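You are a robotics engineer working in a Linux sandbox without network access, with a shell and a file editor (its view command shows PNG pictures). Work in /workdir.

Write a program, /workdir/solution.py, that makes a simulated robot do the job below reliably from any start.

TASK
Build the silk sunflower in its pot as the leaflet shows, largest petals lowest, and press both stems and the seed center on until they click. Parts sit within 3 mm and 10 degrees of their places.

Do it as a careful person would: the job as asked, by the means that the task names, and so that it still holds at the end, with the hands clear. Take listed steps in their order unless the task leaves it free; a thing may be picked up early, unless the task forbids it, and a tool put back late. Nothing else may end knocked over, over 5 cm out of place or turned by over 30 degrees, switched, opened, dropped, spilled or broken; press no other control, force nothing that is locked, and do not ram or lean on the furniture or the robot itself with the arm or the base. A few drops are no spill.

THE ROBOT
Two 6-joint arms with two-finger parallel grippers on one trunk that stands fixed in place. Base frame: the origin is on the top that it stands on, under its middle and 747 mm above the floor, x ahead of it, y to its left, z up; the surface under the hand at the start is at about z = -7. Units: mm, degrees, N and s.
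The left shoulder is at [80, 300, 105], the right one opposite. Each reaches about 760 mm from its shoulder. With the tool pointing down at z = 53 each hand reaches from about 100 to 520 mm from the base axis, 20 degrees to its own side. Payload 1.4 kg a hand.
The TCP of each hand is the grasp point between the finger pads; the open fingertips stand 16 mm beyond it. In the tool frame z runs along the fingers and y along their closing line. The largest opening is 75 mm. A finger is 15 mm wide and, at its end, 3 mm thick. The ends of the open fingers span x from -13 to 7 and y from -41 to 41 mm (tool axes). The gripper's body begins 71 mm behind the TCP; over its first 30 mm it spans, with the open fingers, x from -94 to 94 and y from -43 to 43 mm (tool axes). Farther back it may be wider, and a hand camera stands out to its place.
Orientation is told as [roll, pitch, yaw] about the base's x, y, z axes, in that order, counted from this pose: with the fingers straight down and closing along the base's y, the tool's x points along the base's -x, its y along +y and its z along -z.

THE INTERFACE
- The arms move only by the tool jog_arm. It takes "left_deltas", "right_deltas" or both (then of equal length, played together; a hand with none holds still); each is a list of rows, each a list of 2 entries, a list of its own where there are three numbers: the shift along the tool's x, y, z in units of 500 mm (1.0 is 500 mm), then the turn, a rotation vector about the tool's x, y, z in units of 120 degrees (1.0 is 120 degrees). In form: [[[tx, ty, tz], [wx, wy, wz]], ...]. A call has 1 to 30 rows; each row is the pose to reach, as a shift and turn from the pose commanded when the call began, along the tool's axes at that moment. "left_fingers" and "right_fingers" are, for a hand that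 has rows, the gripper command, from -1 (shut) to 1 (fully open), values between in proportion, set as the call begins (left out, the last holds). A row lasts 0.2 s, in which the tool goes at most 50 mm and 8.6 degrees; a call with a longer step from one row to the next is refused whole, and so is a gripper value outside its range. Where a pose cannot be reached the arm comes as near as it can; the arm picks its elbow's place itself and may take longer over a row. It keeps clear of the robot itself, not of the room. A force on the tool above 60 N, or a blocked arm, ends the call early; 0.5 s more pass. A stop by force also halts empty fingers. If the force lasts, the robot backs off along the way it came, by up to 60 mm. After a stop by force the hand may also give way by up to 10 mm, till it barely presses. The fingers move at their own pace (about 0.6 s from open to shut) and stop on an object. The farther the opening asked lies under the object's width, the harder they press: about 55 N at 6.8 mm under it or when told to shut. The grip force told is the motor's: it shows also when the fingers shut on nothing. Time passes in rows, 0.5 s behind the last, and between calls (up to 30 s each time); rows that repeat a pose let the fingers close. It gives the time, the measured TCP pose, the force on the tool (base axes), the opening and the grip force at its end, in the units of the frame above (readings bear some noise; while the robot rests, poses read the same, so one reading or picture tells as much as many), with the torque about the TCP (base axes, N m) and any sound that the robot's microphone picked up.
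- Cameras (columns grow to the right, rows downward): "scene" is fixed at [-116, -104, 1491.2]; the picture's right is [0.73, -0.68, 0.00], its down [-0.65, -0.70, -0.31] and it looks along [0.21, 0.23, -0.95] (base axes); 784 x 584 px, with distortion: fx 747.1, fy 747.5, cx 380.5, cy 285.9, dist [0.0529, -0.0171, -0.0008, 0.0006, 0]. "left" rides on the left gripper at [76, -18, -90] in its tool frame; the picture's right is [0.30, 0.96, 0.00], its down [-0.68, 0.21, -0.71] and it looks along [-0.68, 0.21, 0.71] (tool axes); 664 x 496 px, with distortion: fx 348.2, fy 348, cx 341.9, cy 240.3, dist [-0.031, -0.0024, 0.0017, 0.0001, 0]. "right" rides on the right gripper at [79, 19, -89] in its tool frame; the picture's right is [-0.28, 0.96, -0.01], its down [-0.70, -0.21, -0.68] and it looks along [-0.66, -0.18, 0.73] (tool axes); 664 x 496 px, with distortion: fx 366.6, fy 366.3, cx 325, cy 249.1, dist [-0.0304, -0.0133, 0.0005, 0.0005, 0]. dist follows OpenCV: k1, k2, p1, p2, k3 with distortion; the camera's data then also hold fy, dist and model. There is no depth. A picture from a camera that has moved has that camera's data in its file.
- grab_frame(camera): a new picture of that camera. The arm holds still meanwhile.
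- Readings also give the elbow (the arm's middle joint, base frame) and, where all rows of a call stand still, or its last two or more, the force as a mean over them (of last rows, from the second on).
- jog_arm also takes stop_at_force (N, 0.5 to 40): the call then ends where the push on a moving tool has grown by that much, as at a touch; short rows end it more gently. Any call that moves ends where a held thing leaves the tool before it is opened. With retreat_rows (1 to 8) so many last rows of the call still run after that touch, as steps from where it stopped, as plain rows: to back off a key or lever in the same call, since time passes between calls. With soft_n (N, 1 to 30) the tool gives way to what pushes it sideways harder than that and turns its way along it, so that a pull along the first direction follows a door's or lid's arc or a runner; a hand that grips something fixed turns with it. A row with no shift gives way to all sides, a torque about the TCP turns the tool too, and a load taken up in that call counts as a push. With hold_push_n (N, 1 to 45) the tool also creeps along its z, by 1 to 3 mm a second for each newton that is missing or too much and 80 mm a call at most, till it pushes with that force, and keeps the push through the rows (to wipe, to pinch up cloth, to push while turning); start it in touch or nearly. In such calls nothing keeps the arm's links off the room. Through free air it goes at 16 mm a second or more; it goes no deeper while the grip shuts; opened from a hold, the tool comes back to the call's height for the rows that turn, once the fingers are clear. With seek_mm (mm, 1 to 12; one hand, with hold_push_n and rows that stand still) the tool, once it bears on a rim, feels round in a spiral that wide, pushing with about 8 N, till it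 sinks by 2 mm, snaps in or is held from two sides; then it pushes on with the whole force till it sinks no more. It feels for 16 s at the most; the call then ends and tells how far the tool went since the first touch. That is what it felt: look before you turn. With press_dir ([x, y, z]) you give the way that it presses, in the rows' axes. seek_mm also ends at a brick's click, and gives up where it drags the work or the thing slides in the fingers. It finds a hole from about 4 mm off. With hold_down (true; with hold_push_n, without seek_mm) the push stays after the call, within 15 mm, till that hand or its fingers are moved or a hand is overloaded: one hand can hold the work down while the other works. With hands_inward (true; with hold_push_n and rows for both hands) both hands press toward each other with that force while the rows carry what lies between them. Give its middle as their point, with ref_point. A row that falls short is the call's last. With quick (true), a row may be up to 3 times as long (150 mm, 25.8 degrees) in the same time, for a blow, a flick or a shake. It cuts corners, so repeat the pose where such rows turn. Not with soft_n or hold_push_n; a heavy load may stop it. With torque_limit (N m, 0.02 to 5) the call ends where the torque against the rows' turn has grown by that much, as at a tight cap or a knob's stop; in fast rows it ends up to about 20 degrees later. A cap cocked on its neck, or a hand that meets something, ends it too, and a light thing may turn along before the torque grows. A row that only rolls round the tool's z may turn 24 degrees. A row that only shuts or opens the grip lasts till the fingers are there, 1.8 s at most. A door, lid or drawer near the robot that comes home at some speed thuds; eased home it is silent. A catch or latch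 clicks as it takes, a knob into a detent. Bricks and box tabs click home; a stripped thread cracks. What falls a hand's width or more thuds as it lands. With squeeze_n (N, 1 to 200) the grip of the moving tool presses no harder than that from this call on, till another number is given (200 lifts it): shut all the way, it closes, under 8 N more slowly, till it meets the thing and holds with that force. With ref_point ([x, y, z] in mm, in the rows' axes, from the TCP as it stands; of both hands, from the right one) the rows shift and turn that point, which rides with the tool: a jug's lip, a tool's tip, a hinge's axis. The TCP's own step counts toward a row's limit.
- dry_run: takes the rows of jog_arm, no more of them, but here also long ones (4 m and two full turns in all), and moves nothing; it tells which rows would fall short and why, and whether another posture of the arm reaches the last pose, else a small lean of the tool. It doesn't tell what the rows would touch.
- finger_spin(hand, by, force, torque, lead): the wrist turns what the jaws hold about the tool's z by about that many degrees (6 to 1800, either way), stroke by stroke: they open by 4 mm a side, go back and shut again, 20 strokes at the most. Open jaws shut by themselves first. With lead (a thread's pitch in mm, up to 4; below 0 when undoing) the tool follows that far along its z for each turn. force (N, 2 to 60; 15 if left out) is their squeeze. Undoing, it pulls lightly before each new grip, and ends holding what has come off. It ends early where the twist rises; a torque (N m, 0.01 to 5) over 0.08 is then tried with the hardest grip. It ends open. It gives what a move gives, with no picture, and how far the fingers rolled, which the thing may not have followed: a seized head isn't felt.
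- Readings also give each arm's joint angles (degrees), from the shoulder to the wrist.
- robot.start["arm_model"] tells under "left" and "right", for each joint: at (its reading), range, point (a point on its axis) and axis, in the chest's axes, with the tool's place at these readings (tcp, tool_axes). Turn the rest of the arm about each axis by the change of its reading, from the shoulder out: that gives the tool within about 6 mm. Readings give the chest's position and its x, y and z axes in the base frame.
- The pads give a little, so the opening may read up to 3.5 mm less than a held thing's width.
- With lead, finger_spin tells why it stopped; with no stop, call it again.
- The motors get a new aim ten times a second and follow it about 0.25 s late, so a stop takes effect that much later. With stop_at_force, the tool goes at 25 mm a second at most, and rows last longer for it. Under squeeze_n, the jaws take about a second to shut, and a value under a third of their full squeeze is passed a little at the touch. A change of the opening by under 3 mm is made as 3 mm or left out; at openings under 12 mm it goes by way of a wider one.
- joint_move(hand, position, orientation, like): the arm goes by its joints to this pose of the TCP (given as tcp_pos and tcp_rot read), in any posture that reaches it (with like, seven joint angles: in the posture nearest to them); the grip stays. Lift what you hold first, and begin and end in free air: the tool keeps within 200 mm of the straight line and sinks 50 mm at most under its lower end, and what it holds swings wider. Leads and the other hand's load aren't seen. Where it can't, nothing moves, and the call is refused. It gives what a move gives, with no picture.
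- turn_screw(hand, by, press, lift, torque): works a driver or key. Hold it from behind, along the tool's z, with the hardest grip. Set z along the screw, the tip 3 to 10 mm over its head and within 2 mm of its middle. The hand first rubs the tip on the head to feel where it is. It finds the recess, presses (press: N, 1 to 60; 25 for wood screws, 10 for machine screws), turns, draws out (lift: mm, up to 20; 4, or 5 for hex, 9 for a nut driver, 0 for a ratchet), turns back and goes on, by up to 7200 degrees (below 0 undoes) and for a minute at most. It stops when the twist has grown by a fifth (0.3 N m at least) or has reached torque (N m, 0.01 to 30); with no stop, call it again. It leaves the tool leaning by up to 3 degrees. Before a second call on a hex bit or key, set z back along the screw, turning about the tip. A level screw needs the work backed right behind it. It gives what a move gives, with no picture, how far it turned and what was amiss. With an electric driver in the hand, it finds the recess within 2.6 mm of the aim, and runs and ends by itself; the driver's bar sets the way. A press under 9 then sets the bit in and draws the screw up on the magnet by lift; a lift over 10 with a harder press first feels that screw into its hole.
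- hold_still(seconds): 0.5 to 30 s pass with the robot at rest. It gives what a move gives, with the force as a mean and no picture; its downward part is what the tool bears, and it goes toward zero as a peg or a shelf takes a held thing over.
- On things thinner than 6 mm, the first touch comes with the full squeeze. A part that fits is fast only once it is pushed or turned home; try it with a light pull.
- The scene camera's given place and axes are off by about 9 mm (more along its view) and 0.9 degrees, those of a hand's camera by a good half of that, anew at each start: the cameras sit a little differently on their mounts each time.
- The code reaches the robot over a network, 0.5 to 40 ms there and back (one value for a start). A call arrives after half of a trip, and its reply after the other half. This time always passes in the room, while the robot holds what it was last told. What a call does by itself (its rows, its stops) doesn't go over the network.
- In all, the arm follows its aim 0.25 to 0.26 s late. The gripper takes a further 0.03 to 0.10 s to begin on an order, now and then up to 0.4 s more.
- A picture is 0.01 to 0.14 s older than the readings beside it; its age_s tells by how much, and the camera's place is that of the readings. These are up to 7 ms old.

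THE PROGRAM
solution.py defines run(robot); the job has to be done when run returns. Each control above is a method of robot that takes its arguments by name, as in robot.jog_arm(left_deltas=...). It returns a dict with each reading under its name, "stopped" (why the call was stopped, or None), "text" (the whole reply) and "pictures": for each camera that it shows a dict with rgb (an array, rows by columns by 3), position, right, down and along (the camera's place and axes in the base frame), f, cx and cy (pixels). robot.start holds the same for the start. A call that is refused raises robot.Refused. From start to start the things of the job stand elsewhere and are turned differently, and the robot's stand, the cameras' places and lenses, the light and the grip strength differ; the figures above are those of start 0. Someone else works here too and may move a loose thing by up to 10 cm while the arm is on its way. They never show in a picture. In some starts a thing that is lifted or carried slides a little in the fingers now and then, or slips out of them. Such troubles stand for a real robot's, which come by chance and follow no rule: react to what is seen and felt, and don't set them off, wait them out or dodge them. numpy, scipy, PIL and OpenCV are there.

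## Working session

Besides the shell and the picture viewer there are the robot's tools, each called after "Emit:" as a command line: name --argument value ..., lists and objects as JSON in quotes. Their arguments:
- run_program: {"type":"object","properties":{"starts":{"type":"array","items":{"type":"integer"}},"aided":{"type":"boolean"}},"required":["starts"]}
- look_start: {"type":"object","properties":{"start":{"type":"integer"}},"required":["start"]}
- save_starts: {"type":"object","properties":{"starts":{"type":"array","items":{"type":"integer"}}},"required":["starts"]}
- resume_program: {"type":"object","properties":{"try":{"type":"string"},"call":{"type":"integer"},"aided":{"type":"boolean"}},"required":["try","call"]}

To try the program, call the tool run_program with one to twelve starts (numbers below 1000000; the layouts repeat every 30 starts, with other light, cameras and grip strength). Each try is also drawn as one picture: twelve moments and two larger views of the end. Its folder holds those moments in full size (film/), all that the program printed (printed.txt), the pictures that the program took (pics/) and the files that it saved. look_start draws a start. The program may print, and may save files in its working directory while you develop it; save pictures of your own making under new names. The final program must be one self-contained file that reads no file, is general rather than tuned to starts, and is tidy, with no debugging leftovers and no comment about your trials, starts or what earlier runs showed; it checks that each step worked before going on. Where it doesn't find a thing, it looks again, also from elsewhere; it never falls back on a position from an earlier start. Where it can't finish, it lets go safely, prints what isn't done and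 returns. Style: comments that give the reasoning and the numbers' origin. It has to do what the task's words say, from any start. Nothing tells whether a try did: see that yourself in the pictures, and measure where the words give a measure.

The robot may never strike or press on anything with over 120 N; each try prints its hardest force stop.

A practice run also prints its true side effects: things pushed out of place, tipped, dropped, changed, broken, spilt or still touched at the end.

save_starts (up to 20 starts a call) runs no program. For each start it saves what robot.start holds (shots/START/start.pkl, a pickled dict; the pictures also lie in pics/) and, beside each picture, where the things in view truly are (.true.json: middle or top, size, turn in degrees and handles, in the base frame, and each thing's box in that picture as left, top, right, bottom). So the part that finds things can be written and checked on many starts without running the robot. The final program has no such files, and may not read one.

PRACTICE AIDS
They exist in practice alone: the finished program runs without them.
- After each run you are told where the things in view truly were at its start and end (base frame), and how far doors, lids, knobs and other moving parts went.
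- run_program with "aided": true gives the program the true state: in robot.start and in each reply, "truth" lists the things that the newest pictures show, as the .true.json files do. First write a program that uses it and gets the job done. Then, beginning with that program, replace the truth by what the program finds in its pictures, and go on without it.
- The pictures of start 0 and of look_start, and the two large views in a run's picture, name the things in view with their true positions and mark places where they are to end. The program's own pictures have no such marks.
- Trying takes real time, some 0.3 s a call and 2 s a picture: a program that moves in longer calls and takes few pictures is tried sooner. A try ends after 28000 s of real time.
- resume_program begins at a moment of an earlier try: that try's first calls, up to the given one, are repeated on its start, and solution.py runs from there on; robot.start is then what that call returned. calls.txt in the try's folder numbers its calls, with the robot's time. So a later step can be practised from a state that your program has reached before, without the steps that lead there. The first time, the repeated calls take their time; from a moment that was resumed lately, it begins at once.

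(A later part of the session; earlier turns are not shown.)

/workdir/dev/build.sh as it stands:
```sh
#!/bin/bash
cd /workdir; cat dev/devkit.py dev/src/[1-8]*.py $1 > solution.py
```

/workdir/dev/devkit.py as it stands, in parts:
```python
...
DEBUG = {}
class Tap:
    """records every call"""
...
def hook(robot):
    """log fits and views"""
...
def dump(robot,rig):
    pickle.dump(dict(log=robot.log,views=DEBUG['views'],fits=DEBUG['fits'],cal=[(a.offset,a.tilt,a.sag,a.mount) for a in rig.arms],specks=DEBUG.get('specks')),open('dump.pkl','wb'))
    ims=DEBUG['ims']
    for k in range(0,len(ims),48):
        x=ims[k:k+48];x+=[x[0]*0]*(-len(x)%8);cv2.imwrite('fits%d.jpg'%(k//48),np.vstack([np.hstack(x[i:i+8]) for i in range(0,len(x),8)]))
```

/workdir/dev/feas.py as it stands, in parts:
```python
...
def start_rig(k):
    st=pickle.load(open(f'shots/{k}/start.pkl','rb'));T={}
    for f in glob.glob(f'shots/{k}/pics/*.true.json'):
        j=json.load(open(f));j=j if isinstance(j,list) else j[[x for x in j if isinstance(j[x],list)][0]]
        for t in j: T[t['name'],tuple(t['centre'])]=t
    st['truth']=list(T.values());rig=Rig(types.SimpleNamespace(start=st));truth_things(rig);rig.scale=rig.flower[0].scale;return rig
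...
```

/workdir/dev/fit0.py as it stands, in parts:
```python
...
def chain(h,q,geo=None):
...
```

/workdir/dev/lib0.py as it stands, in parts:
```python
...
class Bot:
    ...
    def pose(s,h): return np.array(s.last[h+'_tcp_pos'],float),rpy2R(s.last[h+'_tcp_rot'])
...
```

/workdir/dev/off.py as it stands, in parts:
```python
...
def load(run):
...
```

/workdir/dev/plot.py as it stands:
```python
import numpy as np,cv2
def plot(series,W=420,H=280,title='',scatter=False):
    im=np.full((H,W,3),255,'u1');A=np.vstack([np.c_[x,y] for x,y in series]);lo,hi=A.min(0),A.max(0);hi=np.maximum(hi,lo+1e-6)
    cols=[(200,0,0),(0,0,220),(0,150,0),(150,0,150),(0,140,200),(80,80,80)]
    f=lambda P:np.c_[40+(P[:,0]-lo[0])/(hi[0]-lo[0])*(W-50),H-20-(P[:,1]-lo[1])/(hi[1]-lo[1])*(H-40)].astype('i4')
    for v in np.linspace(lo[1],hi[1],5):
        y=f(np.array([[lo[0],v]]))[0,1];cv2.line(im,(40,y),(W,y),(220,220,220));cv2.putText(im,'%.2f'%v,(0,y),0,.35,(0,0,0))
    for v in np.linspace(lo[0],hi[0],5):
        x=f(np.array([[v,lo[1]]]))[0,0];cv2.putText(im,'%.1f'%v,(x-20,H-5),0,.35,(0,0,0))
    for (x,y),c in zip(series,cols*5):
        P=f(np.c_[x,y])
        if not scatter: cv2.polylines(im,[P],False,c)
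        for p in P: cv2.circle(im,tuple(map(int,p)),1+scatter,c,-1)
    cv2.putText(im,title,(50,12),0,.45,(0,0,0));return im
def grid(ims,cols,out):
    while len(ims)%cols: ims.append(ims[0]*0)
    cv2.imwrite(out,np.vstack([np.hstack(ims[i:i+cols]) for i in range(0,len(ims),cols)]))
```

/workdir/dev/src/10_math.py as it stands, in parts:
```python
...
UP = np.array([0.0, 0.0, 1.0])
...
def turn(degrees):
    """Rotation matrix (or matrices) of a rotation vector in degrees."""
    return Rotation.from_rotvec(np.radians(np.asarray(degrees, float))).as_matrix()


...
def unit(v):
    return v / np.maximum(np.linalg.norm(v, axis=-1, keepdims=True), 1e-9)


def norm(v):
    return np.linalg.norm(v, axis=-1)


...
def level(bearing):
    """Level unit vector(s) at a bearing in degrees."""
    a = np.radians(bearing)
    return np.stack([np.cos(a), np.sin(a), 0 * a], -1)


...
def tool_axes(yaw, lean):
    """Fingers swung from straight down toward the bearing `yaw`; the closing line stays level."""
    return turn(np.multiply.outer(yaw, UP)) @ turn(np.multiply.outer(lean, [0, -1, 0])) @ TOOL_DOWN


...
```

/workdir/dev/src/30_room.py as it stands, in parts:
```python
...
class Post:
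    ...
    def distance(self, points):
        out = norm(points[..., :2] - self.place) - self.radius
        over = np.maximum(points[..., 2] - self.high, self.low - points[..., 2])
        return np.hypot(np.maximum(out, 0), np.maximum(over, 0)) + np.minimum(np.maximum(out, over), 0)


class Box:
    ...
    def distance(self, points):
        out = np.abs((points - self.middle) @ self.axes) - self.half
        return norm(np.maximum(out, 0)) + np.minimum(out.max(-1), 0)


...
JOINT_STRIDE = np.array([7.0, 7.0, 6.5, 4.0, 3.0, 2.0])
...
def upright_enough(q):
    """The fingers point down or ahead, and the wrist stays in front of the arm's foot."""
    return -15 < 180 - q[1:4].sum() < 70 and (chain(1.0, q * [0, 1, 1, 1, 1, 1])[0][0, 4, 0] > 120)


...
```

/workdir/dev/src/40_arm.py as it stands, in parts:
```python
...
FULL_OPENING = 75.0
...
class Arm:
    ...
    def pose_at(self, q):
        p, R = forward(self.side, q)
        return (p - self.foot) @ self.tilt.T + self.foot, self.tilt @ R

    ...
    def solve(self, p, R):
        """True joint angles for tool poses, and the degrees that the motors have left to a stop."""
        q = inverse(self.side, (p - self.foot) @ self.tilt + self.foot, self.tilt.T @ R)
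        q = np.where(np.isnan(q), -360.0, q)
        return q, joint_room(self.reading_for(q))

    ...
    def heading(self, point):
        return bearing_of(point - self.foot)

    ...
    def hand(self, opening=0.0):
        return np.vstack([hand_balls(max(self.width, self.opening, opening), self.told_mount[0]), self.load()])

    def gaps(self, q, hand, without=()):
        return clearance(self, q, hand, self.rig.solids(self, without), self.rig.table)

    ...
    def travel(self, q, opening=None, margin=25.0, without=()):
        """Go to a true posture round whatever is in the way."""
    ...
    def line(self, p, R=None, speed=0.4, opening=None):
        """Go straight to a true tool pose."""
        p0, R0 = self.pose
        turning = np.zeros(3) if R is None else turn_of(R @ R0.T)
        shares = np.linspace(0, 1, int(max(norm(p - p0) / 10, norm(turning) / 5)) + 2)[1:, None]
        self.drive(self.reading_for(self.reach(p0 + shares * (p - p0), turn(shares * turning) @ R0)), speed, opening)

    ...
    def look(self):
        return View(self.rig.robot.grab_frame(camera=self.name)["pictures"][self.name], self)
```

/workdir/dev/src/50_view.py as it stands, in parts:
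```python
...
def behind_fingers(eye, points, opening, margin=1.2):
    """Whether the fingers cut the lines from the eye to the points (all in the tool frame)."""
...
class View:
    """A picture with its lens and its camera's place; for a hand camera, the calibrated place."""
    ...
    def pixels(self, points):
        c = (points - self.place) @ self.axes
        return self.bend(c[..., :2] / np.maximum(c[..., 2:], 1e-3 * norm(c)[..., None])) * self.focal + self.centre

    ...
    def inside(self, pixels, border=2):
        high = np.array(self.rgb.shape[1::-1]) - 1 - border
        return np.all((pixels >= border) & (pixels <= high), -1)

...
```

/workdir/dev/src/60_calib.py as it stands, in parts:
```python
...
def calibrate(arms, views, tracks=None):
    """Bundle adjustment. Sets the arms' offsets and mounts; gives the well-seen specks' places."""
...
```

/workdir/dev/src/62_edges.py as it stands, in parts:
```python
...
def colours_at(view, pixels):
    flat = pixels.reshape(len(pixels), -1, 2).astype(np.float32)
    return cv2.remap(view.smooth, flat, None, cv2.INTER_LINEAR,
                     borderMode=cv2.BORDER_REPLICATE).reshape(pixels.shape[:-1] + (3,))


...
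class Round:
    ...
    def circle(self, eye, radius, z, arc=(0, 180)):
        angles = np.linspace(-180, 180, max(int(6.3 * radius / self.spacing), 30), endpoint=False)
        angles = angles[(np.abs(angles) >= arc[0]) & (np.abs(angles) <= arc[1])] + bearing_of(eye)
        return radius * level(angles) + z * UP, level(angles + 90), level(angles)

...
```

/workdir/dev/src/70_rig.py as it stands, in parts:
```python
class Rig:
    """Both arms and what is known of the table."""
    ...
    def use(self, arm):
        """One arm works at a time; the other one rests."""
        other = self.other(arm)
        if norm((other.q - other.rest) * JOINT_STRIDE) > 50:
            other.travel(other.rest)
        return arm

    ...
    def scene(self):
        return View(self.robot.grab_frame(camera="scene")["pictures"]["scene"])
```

```bash
cd /workdir; grep -v "fit#" runs/018_start16/printed.txt | grep -v "   press "; ls runs/018_start16/film
```

```text
[[ 1.05  0.7   0.15 -2.71 -2.12 -3.93  1.16  0.92 -3.97 -0.35 -0.14  0.07 -0.33  0.08 -0.01  0.02 -0.05]
 [-0.42  0.43  0.05  1.48  3.68  0.24  8.29  0.53 -8.98 -0.3  -0.55  0.01 -0.18 -0.09 -0.01  0.02  0.06]] 0.34247206129716057
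lower stem left score 8.0 lean 15 -68.99910831704887 -40.0
   peg moved [ 0.2  -0.15  0.05]
   entered [0. 0. 0.] [ 0.2 -0.7 -5.1] 133
   [145] ['heard: snap']
   down False [ 0.3 -1.2 -2.2] [ 2.9 -2.2  5.8] clicks 1
   pressed [-0.4 -0.9 -2.4]
   sits [-0.8  0.4  0. ] lean 0.3 facing -0
bow right score 7.1 lean 25 3.9999537611413984 80.0
   peg moved [-0.19 -1.22 -0.87]
   entered [0. 0. 0.] [-0.3 -0.  -6.7] 210
   entered [0. 0. 0.] [ 0.  -0.4 -4.6] 219
   down False [1.7 2.4 0.2] [2.5 3.5 7.9] clicks 1
   sits [ 2.   3.2 -0. ] lean 0.4 facing 1
leaf right score 7.0 lean 25 4.999975988778772 80.0
   peg moved [0.81 3.18 0.2 ]
   entered [0. 0. 0.] [-0.   0.  -5.8] 296
   entered [0. 0. 0.] [ 0.6  0.4 -5.2] 305
   down False [ 0.8  1.3 -0.1] [1.9 3.1 6. ] clicks 1
   sits [1.2 1.  1.2] lean 4.3 facing 2
leaf left score 4.8 lean 30 -18.000349239166212 -100.0
   peg moved [1.72 2.75 0.46]
   entered [0. 0. 0.] [-0.7  0.1 -5.7] 374
   entered [0. 0. 0.] [-1.3  0.2 -6.9] 384
   down False [ 1.3 -2.3 -0.9] [-0.2 -0.2 11.2] clicks 1
   sits [ 1.3 -2.3  0.5] lean 6.9 facing -6
upper stem left score 7.6 lean 20 -63.00009743911846 -40.0
   peg moved [ 2.06 -3.15  0.26]
   entered [0. 0. 0.] [-0.1  0.6 -5.1] 462
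   [476] ['heard: snap']
   down False [ 2.2 -2.  -1. ] [ 2.3 -1.3  9.1] clicks 2
   pressed [ 2.9 -2.3 -0.9]
   sits [ 3.7  0.2 -0.9] lean 0.5 facing 120
calyx left score 0.8 lean 45 31.000008205328044 -40.0
   peg moved [-1.72 -0.17  0.45]
   entered [0. 0. 0.] [ 0.5 -0.3 -4.7] 541
   down False [ 2.2 -1.7 -0. ] [ 1.8 -0.4  5. ] clicks 2
   sits [ 0.7 -1.6  1.1] lean 0.7 facing 180
large petal ring left score 6.4 lean 30 43.00025958973248 -40.0
   peg moved [ 1.45 -0.89 -0.33]
   entered [0. 0. 0.] [ 0.2 -0.1 -4.6] 616
   down False [ 1.9 -1.3 -1. ] [0.6 0.  6.6] clicks 2
   sits [ 1.1 -2.  -0.6] lean 2.0 facing -180
middle petal ring left score 6.5 lean 30 104.99953631439143 -40.0
   peg moved [ 0.75 -0.64  0.5 ]
   entered [0. 0. 0.] [ 0.2 -0.5 -4.7] 687
   down False [ 1.8 -1.4  3.3] [ 0.5 -1.4  7.1] clicks 2
   sits [ 1.8 -1.6  1.1] lean 1.4 facing -120
small petal ring left score 4.1 lean 40 45.999975506113685 -40.0
   peg moved [ 0.6  -0.54 -0.14]
   entered [0. 0. 0.] [-0.1  0.2 -5. ] 754
   down False [ 1.7 -1.1 -1.1] [ 0.5 -2.3  5.5] clicks 2
   sits [ 2.8 -2.1 -0.6] lean 2.7 facing -170
seed center left score 6.5 lean 30 -10.000090039892456 -40.0
   peg moved [ 2.36 -1.44 -0.11]
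   entered [0. 0. 0.] [-0.9 -0.6 -4.6] 832
   down False [ 1.8 -1.1 -1.7] [ 0.  -2.5  6.9] clicks 2
   [865] ['heard: snap']
   pressed [ 3.1 -0.8 -4. ]
   sits [ 2.6 -1.4 -3.7] lean 0.8 facing -120
00_0s.png
01_38s.png
02_81s.png
03_130s.png
04_181s.png
05_252s.png
06_350s.png
07_484s.png
08_666s.png
09_781s.png
10_914s.png
11_1033s.png
```

View /workdir/runs/018_start16/fits1.jpg

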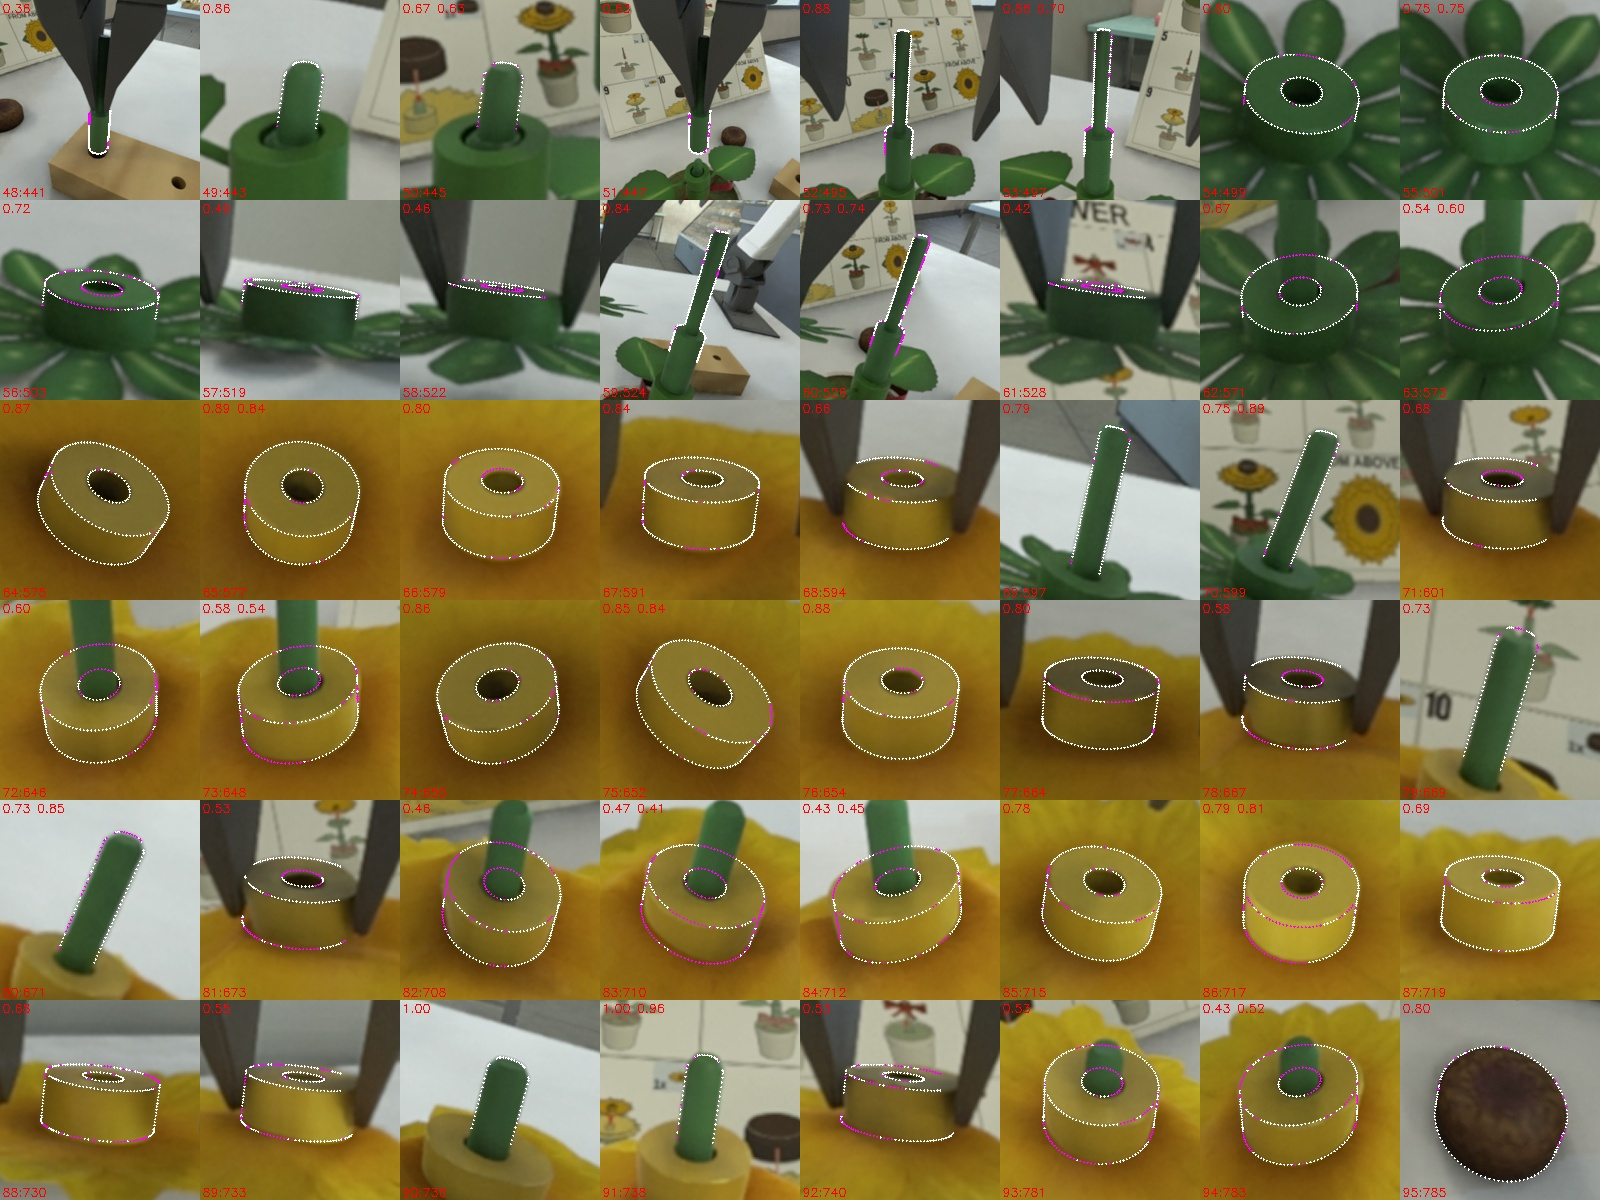

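```bash
cd /workdir; python - <<'E'
import cv2,glob,numpy as np
v=sorted(glob.glob('runs/018_start16/v*.png'))
a=np.hstack([cv2.imread(f)[::-1,::-1] for f in v[-2:]]);f=cv2.imread('runs/018_start16/film.png');print(f.shape)
f=f[-f.shape[0]*2//5:];f=cv2.resize(f,None,fx=a.shape[1]/f.shape[1],fy=a.shape[1]/f.shape[1])
cv2.imwrite('viz/a.jpg',np.vstack([a,f[:,:a.shape[1]]]))
E
grep -v "fit#" runs/018_start1/printed.txt | grep -v "   press " | head -36
```

```text
(1000, 1280, 3)
[[ 0.44 -0.16 -0.07  2.49  1.59 -0.97  2.03  0.35  2.63  0.47  0.2   0.01  0.41  0.5  -0.   -0.01 -0.02]
 [-0.01  0.69  0.92  0.97 -0.35  1.83  1.73  2.24  5.   -0.02 -0.13  0.01  0.12 -0.5  -0.01 -0.04  0.02]] 0.3567364602973421
lower stem left score 8.0 lean 15 -63.00010032706882 -80.0
   peg moved [-0.42 -1.22  1.06]
   entered [0. 0. 0.] [ 0.3 -0.3 -4.5] 132
   down False [ 1.5 -2.3 -0.2] [-0.3 -2.3  8.5] clicks 0
   [151] ['heard: snap']
   pressed [ 1.8 -2.1 -0.9]
   sits [ 2.7 -1.9 -0.5] lean 0.0 facing 50
bow left score 7.8 lean 15 -40.00002266933862 -90.0
   peg moved [0.11 1.01 0.41]
   entered [0. 0. 0.] [ 0.5  0.1 -4.4] 210
   entered [0. 0. 0.] [-0.2  0.3 -4.5] 220
   down False [ 0.  -1.7 -0.2] [ 0.8 -1.7 10.1] clicks 1
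   sits [ 0.5 -1.6  0.7] lean 0.4 facing 1
leaf right score 7.6 lean 15 -10.00000382621215 100.0
   peg moved [-0.24 -1.15 -0.96]
   entered [0. 0. 0.] [-0.3 -1.  -5.8] 298
   entered [0. 0. 0.] [-0.2  0.  -4.6] 307
   down False [-0.4  0.5 -2.2] [1.8 1.2 5.1] clicks 1
   sits [ 0.4 -0.9 -0.7] lean 6.3 facing 2
leaf right score 7.8 lean 15 -37.000134226437126 60.0
   peg moved [ 0.32 -0.13  0.04]
   entered [0. 0. 0.] [-0.1 -0.6 -5.7] 379
   entered [0. 0. 0.] [-0.1  0.7 -4.9] 389
   down True [-0.   1.3 -2.6] [ 0.2 -1.   8.1] clicks 1
   sits [-0.1  0.6 -0. ] lean 5.4 facing 5
upper stem right score 7.6 lean 20 23.000229944035937 70.0
   peg moved [-0.48 -0.19 -0.01]
   entered [0. 0. 0.] [ 0.6  0.8 -4.6] 468
   down False [ 0.5  1.8 -1.1] [0.4 0.5 9.4] clicks 1
   [490] ['heard: snap']
   pressed [-0.1  1.8 -1.5]
   sits [-0.1  0.1 -0.8] lean 0.3 facing 110
calyx left score 6.9 lean 30 -10.00008954031756 -80.0
   peg moved [ 0.46 -1.27  0.86]
```

View /workdir/viz/a.jpg

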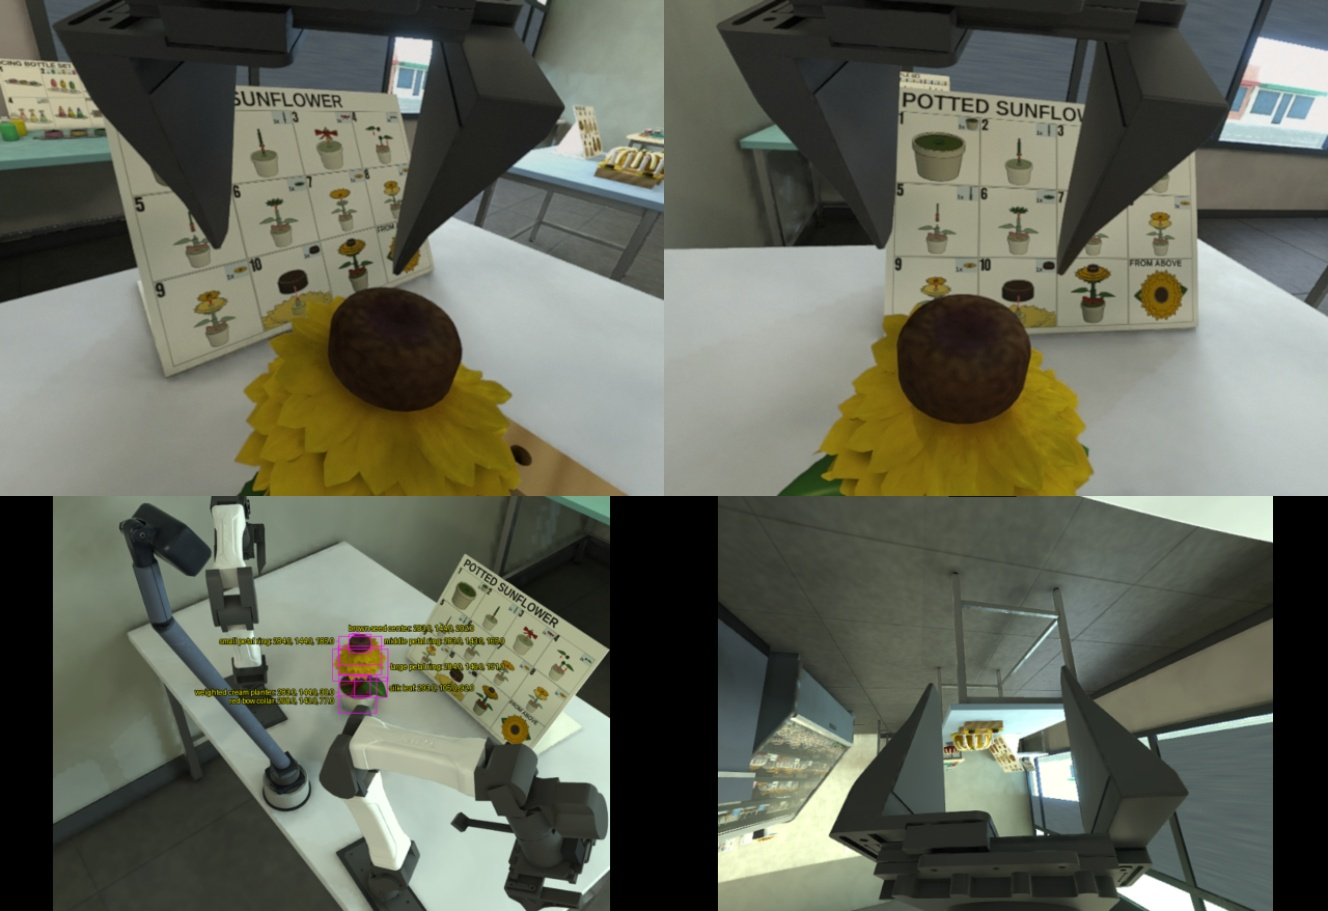

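```bash
cd /workdir; cat > dev/t.py <<'E'
exec(open('/workdir/dev/off.py').read())
rig,V,d=load('runs/018_start16')
ims=[]
for c in (597,599,601,669,736,809):
    v=[v for v in V if v.call==c][0];im=np.ascontiguousarray(v.rgb[...,::-1])
    f=[f for f in d['fits'] if f[0]==c][0]
    if c in (669,736):
        top=f[2]-UP*(32 if c==669 else 20)
        ac=unit(np.cross(top-v.place,UP))
        for r in range(-80,81,10):
            for z in range(0,-71,-10): cv2.circle(im,tuple(v.pixels(top+r*ac+z*UP).astype(int).tolist()),2,(255,0,255),-1)
    ims.append(cv2.resize(im[::-1,::-1],None,fx=.75,fy=.75))
cv2.imwrite('viz/a.jpg',np.vstack([np.hstack(ims[:3]),np.hstack(ims[3:])]))
out=[]
for k in range(40):
    T={}
    for f in glob.glob(f'shots/{k}/pics/*.true.json'):
        j=json.load(open(f));j=j if isinstance(j,list) else j[[x for x in j if isinstance(j[x],list)][0]]
        for t in j: T[t['name'],tuple(t['centre'])]=t
    t=[t for t in T.values() if t['name']=='leaflet'][0];c=np.array(t['centre']);R=turn([0,0,t['yaw']]);s=np.array(t['size'])
    cs=[c+R@[a*s[0]/2,b*s[1]/2,0] for a in (1,-1) for b in (1,-1)];m=min(cs,key=lambda p:p[0]);B=Box(c,R,s/2)
    near=min((B.distance(np.array(u['centre'])),u['name'][:12]) for u in T.values() if u is not t)
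    print(k,c[:2],round(t['yaw']),m[:2].round(),'%.0f'%near[0],near[1],end=' | ' if k%2==0 else '\n')
E
python dev/t.py
```

```text
0 [601. -70.] -81 [479. 114.] 99 silk leaf | 1 [ 586. -197.] -96 [ 470. -392.] 87 brown seed c
2 [ 561. -238.] -81 [443. -60.] 55 silk leaf | 3 [ 616. -186.] -85 [499.  19.] 63 thick upper 
4 [ 630. -145.] -82 [505.  51.] 79 thick upper  | 5 [562. 110.] -92 [464. -87.] 76 silk leaf
6 [498. -18.] -98 [ 380. -203.] 91 red bow coll | 7 [619. -39.] -99 [ 497. -222.] 101 small petal 
8 [ 545. -329.] -83 [ 416. -120.] 61 thick upper  | 9 [589. -70.] -107 [ 442. -235.] 96 red bow coll
10 [ 609. -130.] -89 [502.  93.] 99 small petal  | 11 [ 555. -238.] -95 [ 445. -432.] 78 brown seed c
12 [529. -62.] -88 [423. 149.] 61 thick upper  | 13 [593. -60.] -92 [ 485. -274.] 104 thick upper 
14 [592.  75.] -95 [ 479. -124.] 68 thick upper  | 15 [589. -61.] -98 [ 471. -245.] 75 thick upper 
16 [599.   4.] -88 [491. 219.] 110 brown seed c | 17 [562.  69.] -95 [ 453. -123.] 98 thick upper 
18 [595. -31.] -80 [474. 145.] 110 red bow coll | 19 [ 603. -226.] -77 [462. -42.] 106 thick upper 
20 [569. -63.] -81 [436. 136.] 78 thick upper  | 21 [ 609. -245.] -96 [ 492. -443.] 71 thick upper 
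22 [590. -81.] -106 [ 449. -245.] 100 silk leaf | 23 [590.  30.] -93 [ 476. -187.] 85 red bow collTraceback (most recent call last):
  File "/workdir/dev/t.py", line 20, in <module>
    t=[t for t in T.values() if t['name']=='leaflet'][0];c=np.array(t['centre']);R=turn([0,0,t['yaw']]);s=np.array(t['size'])
      ~~~~~~~~~~~~~~~~~~~~~~~~~~~~~~~~~~~~~~~~~~~~~~~^^^
IndexError: list index out of range
```

View /workdir/viz/a.jpg

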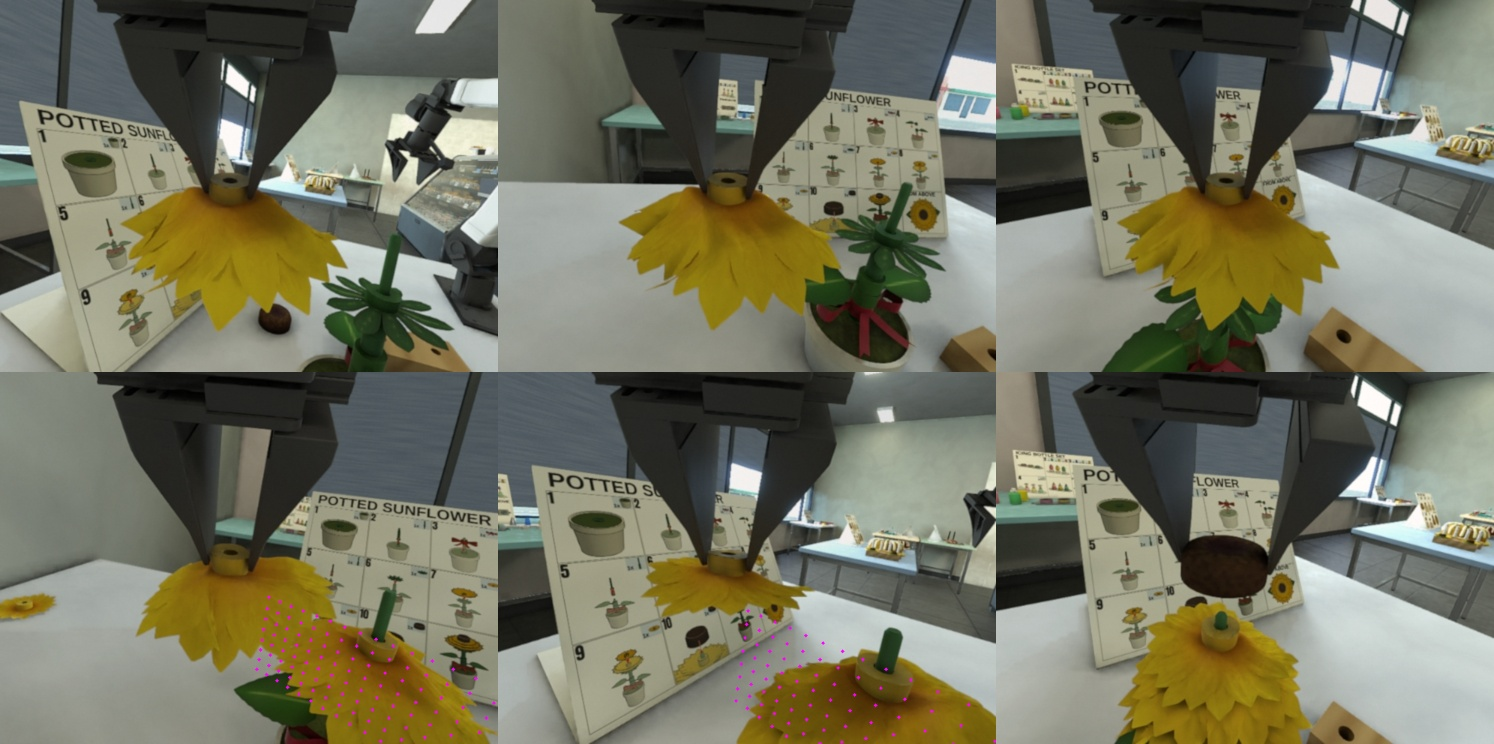

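```bash
cd /workdir; cat > dev/src/74_survey.py <<'E'
# ---------------------------------------------------------------------------------------------
# Looking the table over from above
# ---------------------------------------------------------------------------------------------
def high_postures(arm, margin):
    """Many safe postures well over the table, with their cameras' places and tool axes."""
    rng, count = arm.rig.rng, 6000
    headings = rng.uniform(-105, 105, count)
    p = arm.foot + level(headings) * rng.uniform(130, 450, (count, 1)) + rng.uniform(150, 350, (count, 1)) * UP
    R = tool_axes(headings + rng.uniform(-85, 85, count), rng.uniform(-25, 50, count))
    R = R @ turn(rng.uniform([-20, 0, -30], [20, 0, 30], (count, 3)))
    q, room = arm.solve(p, R)
    good = np.flatnonzero((room > 6) & upright_enough(q))
    good = good[np.concatenate([arm.gaps(q[chunk], arm.hand()) > margin for chunk in np.array_split(good, 10)])]
    return q[good], p[good], R[good]


def sight_of(arm, p, R, points):
    """From 0 to 1: how well a hand camera sees points from each tool pose. Near and steep is best."""
    eye, axes = arm.mount
    local = (points - p[:, None]) @ R
    seen = (local - eye) @ axes
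    shown = np.all(np.abs(seen[..., :2]) < [0.78, 0.58] * seen[..., 2:], -1)
    shown[shown] = ~behind_fingers(eye, local[shown], FULL_OPENING, 6.0)
    height = (p + R @ eye)[:, None, 2] - points[:, 2]
    return shown * (height / norm(seen)) ** 2 * np.minimum(350 / norm(seen), 1)


def covering_postures(arm, cells, count, margin):
    """Postures that, between them, show each cell of the table well and from different places."""
    q, p, R = (column[:500] for column in high_postures(arm, margin))
    sight, chosen = sight_of(arm, p, R, cells), []
    for _ in range(count):
        gain = sight @ np.exp(-2.5 * sight[chosen].sum(0))
        apart = norm(p[:, None] - p[chosen]).min(1, initial=120.0)
        chosen.append(np.argmax(gain * apart))
    return list(q[chosen])


def varied_postures(arm, middle, count, margin):
    """Postures that all look toward one place, with the joints as different as can be."""
    q, p, R = high_postures(arm, margin)
    toward = (unit(middle - p - R @ arm.mount[0]) * (R @ arm.mount[1][:, 2])).sum(1)
    q, chosen = q[toward > np.cos(np.radians(33))][:6 * count], [0]
    while len(chosen) < count:
        chosen.append(norm(q[:, None] - q[chosen]).min(1).argmax())
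    return list(q[chosen])


def look_from(arm, postures, margin):
    views = []
    while postures:
        nearest = np.argmin([norm((q - arm.q) * JOINT_STRIDE) for q in postures])
        arm.travel(postures.pop(nearest), margin=margin)
        views.append(arm.look())
    return views


def table_cells(arm, middle=None, radius=0.0):
    """Points on the table that this arm can reach; if a middle is given, those round it."""
    step = 70 if middle is None else 45
    cells = np.array([[x, y, 0.0] for x in range(-90, 780, step) for y in range(-1000, 1001, step)])
    cells = cells[(norm(cells - arm.foot) < 700) & (norm(cells - arm.foot) > 110)]
    return cells[arm.side * cells[:, 1] > -150] if middle is None else cells[norm((cells - middle)[:, :2]) < radius]


def first_look(rig):
    """Calibrate and photograph the table, while taking it to be full: things up to 115 mm high
    anywhere, and the leaflet leaning back from just behind the hands' starting line."""
    rig.table = 115.0
    rig.fixed["leaflet"] = Box([600, -100, 55], turn([0, 22, 0]), [185, 560, 165])
    for arm in rig.arms:
        p, _ = arm.pose
        arm.line(p - 60 * level(arm.heading(p)) + 50 * UP, tool_axes(arm.heading(p), 10))
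        arm.travel(arm.rest)
    views = []
    for arm in rig.arms:
        postures = (varied_postures(arm, np.array([570.0, -70, 120]), 14, 38)
                    + covering_postures(arm, table_cells(arm), 10, 38))
        views += look_from(rig.use(arm), postures, 35)
    return views


E
python - <<'E'
f='/workdir/dev/src/30_room.py';s=open(f).read()
s=s.replace('''    return -15 < 180 - q[1:4].sum() < 70 and (chain(1.0, q * [0, 1, 1, 1, 1, 1])[0][0, 4, 0] > 120)''','''    pitch = 180 - q[..., 1:4].sum(-1)
    return (pitch > -15) & (pitch < 70) & (chain(1.0, q * [0, 1, 1, 1, 1, 1])[0][:, 4, 0] > 120)''')
open(f,'w').write(s)
E
cat > dev/e7.py <<'E'
def run(robot):
    np.set_printoptions(suppress=True,precision=2,linewidth=200)
    robot=Tap(robot);hook(robot); rig=Rig(robot)
    try:
        t=time.process_time();views=first_look(rig);print(time.process_time()-t)
        rig.use(rig.arms[0]);rig.scene()
        DEBUG['specks']=calibrate(rig.arms,views); print(DEBUG['x'].round(2),np.median(DEBUG['err']),time.process_time()-t)
    except Exception: traceback.print_exc(limit=-3)
    finally: dump(robot,rig)
E
dev/build.sh dev/e7.py; cat > dev/t.py <<'E'
exec(open('/workdir/dev/feas.py').read().split("if __name__")[0])
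rig=Rig(types.SimpleNamespace(start=pickle.load(open(f'shots/0/start.pkl','rb'))))
rig.table=115;rig.fixed['l']=B=Box([600, -100, 55], turn([0, 22, 0]), [185, 560, 165])
print([(B.middle+B.axes@(B.half*[a,0,b])).round() for a in (-1,1) for b in (-1,1)])
for arm in rig.arms:
    print(arm.gaps(arm.rest,arm.hand()),len(high_postures(arm,38)[0]))
    t=time.time();A=varied_postures(arm, np.array([570.0, -70, 120]), 14, 38);C=table_cells(arm);Bq=covering_postures(arm,C,10,38);print(time.time()-t)
    if arm.side>0:
      for q in A+Bq: print(q.round(),arm.pose_at(q)[0].round())
    S=sight_of(arm,*arm.pose_at(np.array(A+Bq)),C);print(np.percentile(S.sum(0),[0,5,25,50]),np.percentile((S>0).sum(0),[0,5,25,50]),C[(S>0).sum(0)<2])
E
python dev/t.py
```

```text
[array([ 367., -100.,  -29.]), array([ 490., -100.,  277.]), array([ 710., -100., -167.]), array([ 833., -100.,  139.])]
[95.37] 678
0.14546608924865723
[ 62.  -6. 100.  58.  92.  20.] [197.  17. 178.]
[-15. -25. 106.  80.  45. -81.] [277. 270. 230.]
[  0. -29. 109.  59.  53.  -4.] [280. 202. 250.]
[35. 27. 43. 80. 89. 27.] [398.  31. 259.]
[ 13.  -0.  90.  73.  98. -73.] [383. 290. 211.]
[ 30. -40. 121.  63.  97. -26.] [241. 241. 195.]
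[ 30.   9.  89.  51.  47. -29.] [342.  23. 191.]
[ 84. -34. 116.  67. 113.  -7.] [147. 124. 203.]
[ 43.  -2.  75.  78.  88. -29.] [292. 100. 272.]
[ 74. -23.  83.  75. 111.  53.] [149.  64. 333.]
[ 14. -27.  97.  82.  53. -41.] [216. 179. 267.]
[ 53.   9.  88.  54. 129.  38.] [354.  37. 189.]
[ 27. -26.  93.  78.  93.  18.] [240. 200. 273.]
[-10. -42. 120.  67.  71. -59.] [248. 313. 200.]
[ 38.   9.  86.  79. 108. -65.] [362. 175. 190.]
[-13.   5.  78.  80.  94.  60.] [379. 349. 225.]
[-90.  -1.  91.  75. 101. -88.] [-17. 617. 208.]
[ 57. -27. 109.  81.  97. -91.] [221. 163. 214.]
[-60.  12.  79.  79.  74.  21.] [269. 549. 191.]
[-18. -14.  94.  82.  94. -54.] [268. 419. 233.]
[-75. -21. 106.  76. 105. 108.] [118. 551. 208.]
[ 16. -25. 114.  76.  87. -47.] [243. 271. 171.]
[-65.  18.  61.  80.  89. -35.] [199. 654. 227.]
[-96. -24. 109.  79. 107.  91.] [ 30. 518. 187.]
[0.   0.   0.37 0.82] [0. 0. 1. 2.] [[-90. -90.   0.]
 [-90. -20.   0.]
 [-90.  50.   0.]
 [-90. 120.   0.]
 [-90. 190.   0.]
 [-90. 260.   0.]
 [-90. 330.   0.]
 [-90. 400.   0.]
 [-90. 470.   0.]
 [-90. 680.   0.]
 [-90. 750.   0.]
 [-90. 960.   0.]
 [-20. -90.   0.]
 [-20. -20.   0.]
 [-20.  50.   0.]
 [-20. 120.   0.]
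 [-20. 190.   0.]
 [-20. 400.   0.]
 [-20. 470.   0.]
 [-20. 820.   0.]
 [-20. 890.   0.]
 [-20. 960.   0.]
 [ 50. -90.   0.]
 [ 50. -20.   0.]
 [ 50.  50.   0.]
 [ 50. 120.   0.]
 [ 50. 190.   0.]
 [ 50. 470.   0.]
 [ 50. 610.   0.]
 [ 50. 820.   0.]
 [ 50. 890.   0.]
 [ 50. 960.   0.]
 [120. -20.   0.]
 [120.  50.   0.]
 [120. 120.   0.]
 [120. 190.   0.]
 [120. 400.   0.]
 [120. 470.   0.]
 [120. 540.   0.]
 [120. 750.   0.]
 [120. 820.   0.]
 [120. 890.   0.]
 [120. 960.   0.]
 [190. 190.   0.]
 [190. 260.   0.]
 [190. 330.   0.]
 [190. 400.   0.]
 [190. 470.   0.]
 [190. 680.   0.]
 [190. 750.   0.]
 [190. 890.   0.]
 [190. 960.   0.]
 [260. 260.   0.]
 [260. 330.   0.]
 [260. 400.   0.]
 [260. 470.   0.]
 [260. 610.   0.]
 [260. 960.   0.]
 [330. 330.   0.]
 [330. 470.   0.]
 [330. 540.   0.]
 [330. 610.   0.]
 [470. 750.   0.]
 [610. 610.   0.]]
[93.1] 758
0.14478850364685059
[0.   0.   0.46 0.83] [0. 0. 1. 3.] [[ -90. -790.    0.]
 [ -90. -720.    0.]
 [ -90. -580.    0.]
 [ -90. -440.    0.]
 [ -90. -370.    0.]
 [ -90. -300.    0.]
 [ -90. -230.    0.]
 [ -90. -160.    0.]
 [ -90.  -90.    0.]
 [ -90.  -20.    0.]
 [ -90.   50.    0.]
 [ -90.  120.    0.]
 [ -20. -720.    0.]
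 [ -20. -650.    0.]
 [ -20. -440.    0.]
 [ -20. -160.    0.]
 [ -20.  -90.    0.]
 [ -20.  -20.    0.]
 [ -20.   50.    0.]
 [ -20.  120.    0.]
 [  50. -720.    0.]
 [  50. -650.    0.]
 [  50. -440.    0.]
 [  50. -160.    0.]
 [  50.  -90.    0.]
 [  50.  -20.    0.]
 [  50.   50.    0.]
 [  50.  120.    0.]
 [ 120. -440.    0.]
 [ 120. -160.    0.]
 [ 120.  -20.    0.]
 [ 120.   50.    0.]
 [ 120.  120.    0.]
 [ 190. -440.    0.]
 [ 190. -370.    0.]
 [ 190. -300.    0.]
 [ 190. -230.    0.]
 [ 190.  120.    0.]
 [ 260. -930.    0.]
 [ 260. -860.    0.]
 [ 260. -790.    0.]
 [ 330. -930.    0.]
 [ 400. -580.    0.]
 [ 540. -790.    0.]]
```

```bash
cd /workdir; cat > dev/t.py <<'E'
exec(open('/workdir/dev/feas.py').read().split("if __name__")[0])
ims=[]
for k in range(40):
    rig=start_rig(k);v=View(rig.robot.start['pictures']['scene'])
    px=v.pixels(np.array([t.p for t in rig.loose+rig.flower]));m=np.minimum(px,np.array(v.rgb.shape[1::-1])-px).min()
    print(k,len(px),v.place.round(),v.rgb.shape[1],round(v.focal[0]),round(m),end=' | ' if k%3<2 else '\n')
    X,Y=np.meshgrid(np.arange(800,-150,-3.),np.arange(950,-800,-3.),indexing='ij');P=np.stack([X,Y,0*X],-1)
    if k in (2,5,8,11,17,20,24,26,29,33,36,39): ims.append((colours_at(v,v.pixels(P))*v.inside(v.pixels(P))[...,None])[...,::-1])
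cv2.imwrite('viz/a.jpg',np.vstack([np.hstack(ims[i:i+3]) for i in range(0,12,3)]))
E
python dev/t.py
```

```text
0 11 [-116. -104. 1491.] 784 747 124 | 1 11 [ -80. -870.  541.] 784 700 63 | 2 11 [-299.  520.  902.] 784 733 101
3 11 [-131. -321. 1457.] 784 703 76 | 4 11 [-180.  525. 1003.] 784 650 151 | 5 11 [ -21.  205. 1202.] 784 594 57
6 11 [-188.  254. 1111.] 784 670 80 | 7 11 [-105.  -12. 1153.] 784 606 151 | 8 11 [-310.  -80. 1462.] 784 813 112
9 11 [ 108.  346. 1166.] 784 488 100 | 10 11 [  79.  106. 1018.] 784 695 116 | 11 11 [  -7. -210. 1047.] 784 638 123
12 11 [-173.  633. 1001.] 784 535 115 | 13 11 [ -52.  293. 1085.] 784 657 139 | 14 11 [-152. -426.  866.] 784 775 61
15 11 [  25.  167. 1223.] 784 664 116 | 16 11 [-272. -677. 1080.] 784 789 124 | 17 11 [-169.  127. 1451.] 784 813 135
18 11 [-269.  597.  954.] 784 527 135 | 19 11 [ -234. -1078.   693.] 784 813 126 | 20 11 [-237.  180. 1385.] 784 805 138
21 11 [-196. -412.  979.] 784 607 118 | 22 11 [  80.  342. 1223.] 784 512 97 | 23 11 [-129.   85. 1480.] 784 813 94
24 11 [  79. -137. 1106.] 784 693 104 | 25 11 [   8.   52. 1213.] 784 613 65 | 26 11 [-206. -313. 1445.] 784 797 152
27 11 [-356.  560.  913.] 784 583 130 | 28 11 [ 141. -800.  491.] 784 650 101 | 29 11 [  15.  123. 1133.] 784 713 80
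30 11 [-200.  176. 1504.] 784 789 111 | 31 11 [-258.   57. 1453.] 784 813 118 | 32 11 [-193.  448. 1008.] 784 726 85
33 11 [-156. -363. 1438.] 784 709 60 | 34 11 [ 109. -482.  999.] 784 509 62 | 35 11 [-120. -451.  932.] 784 805 114
36 11 [-183.  307. 1107.] 784 702 99 | 37 11 [  15.   46. 1198.] 784 585 131 | 38 11 [ -72. -152. 1172.] 784 580 146
39 11 [ 111.  355. 1165.] 784 485 74 | [ WARN:0@0.646] global loadsave.cpp:1063 imwrite_ Unsupported depth image for selected encoder is fallbacked to CV_8U.
```

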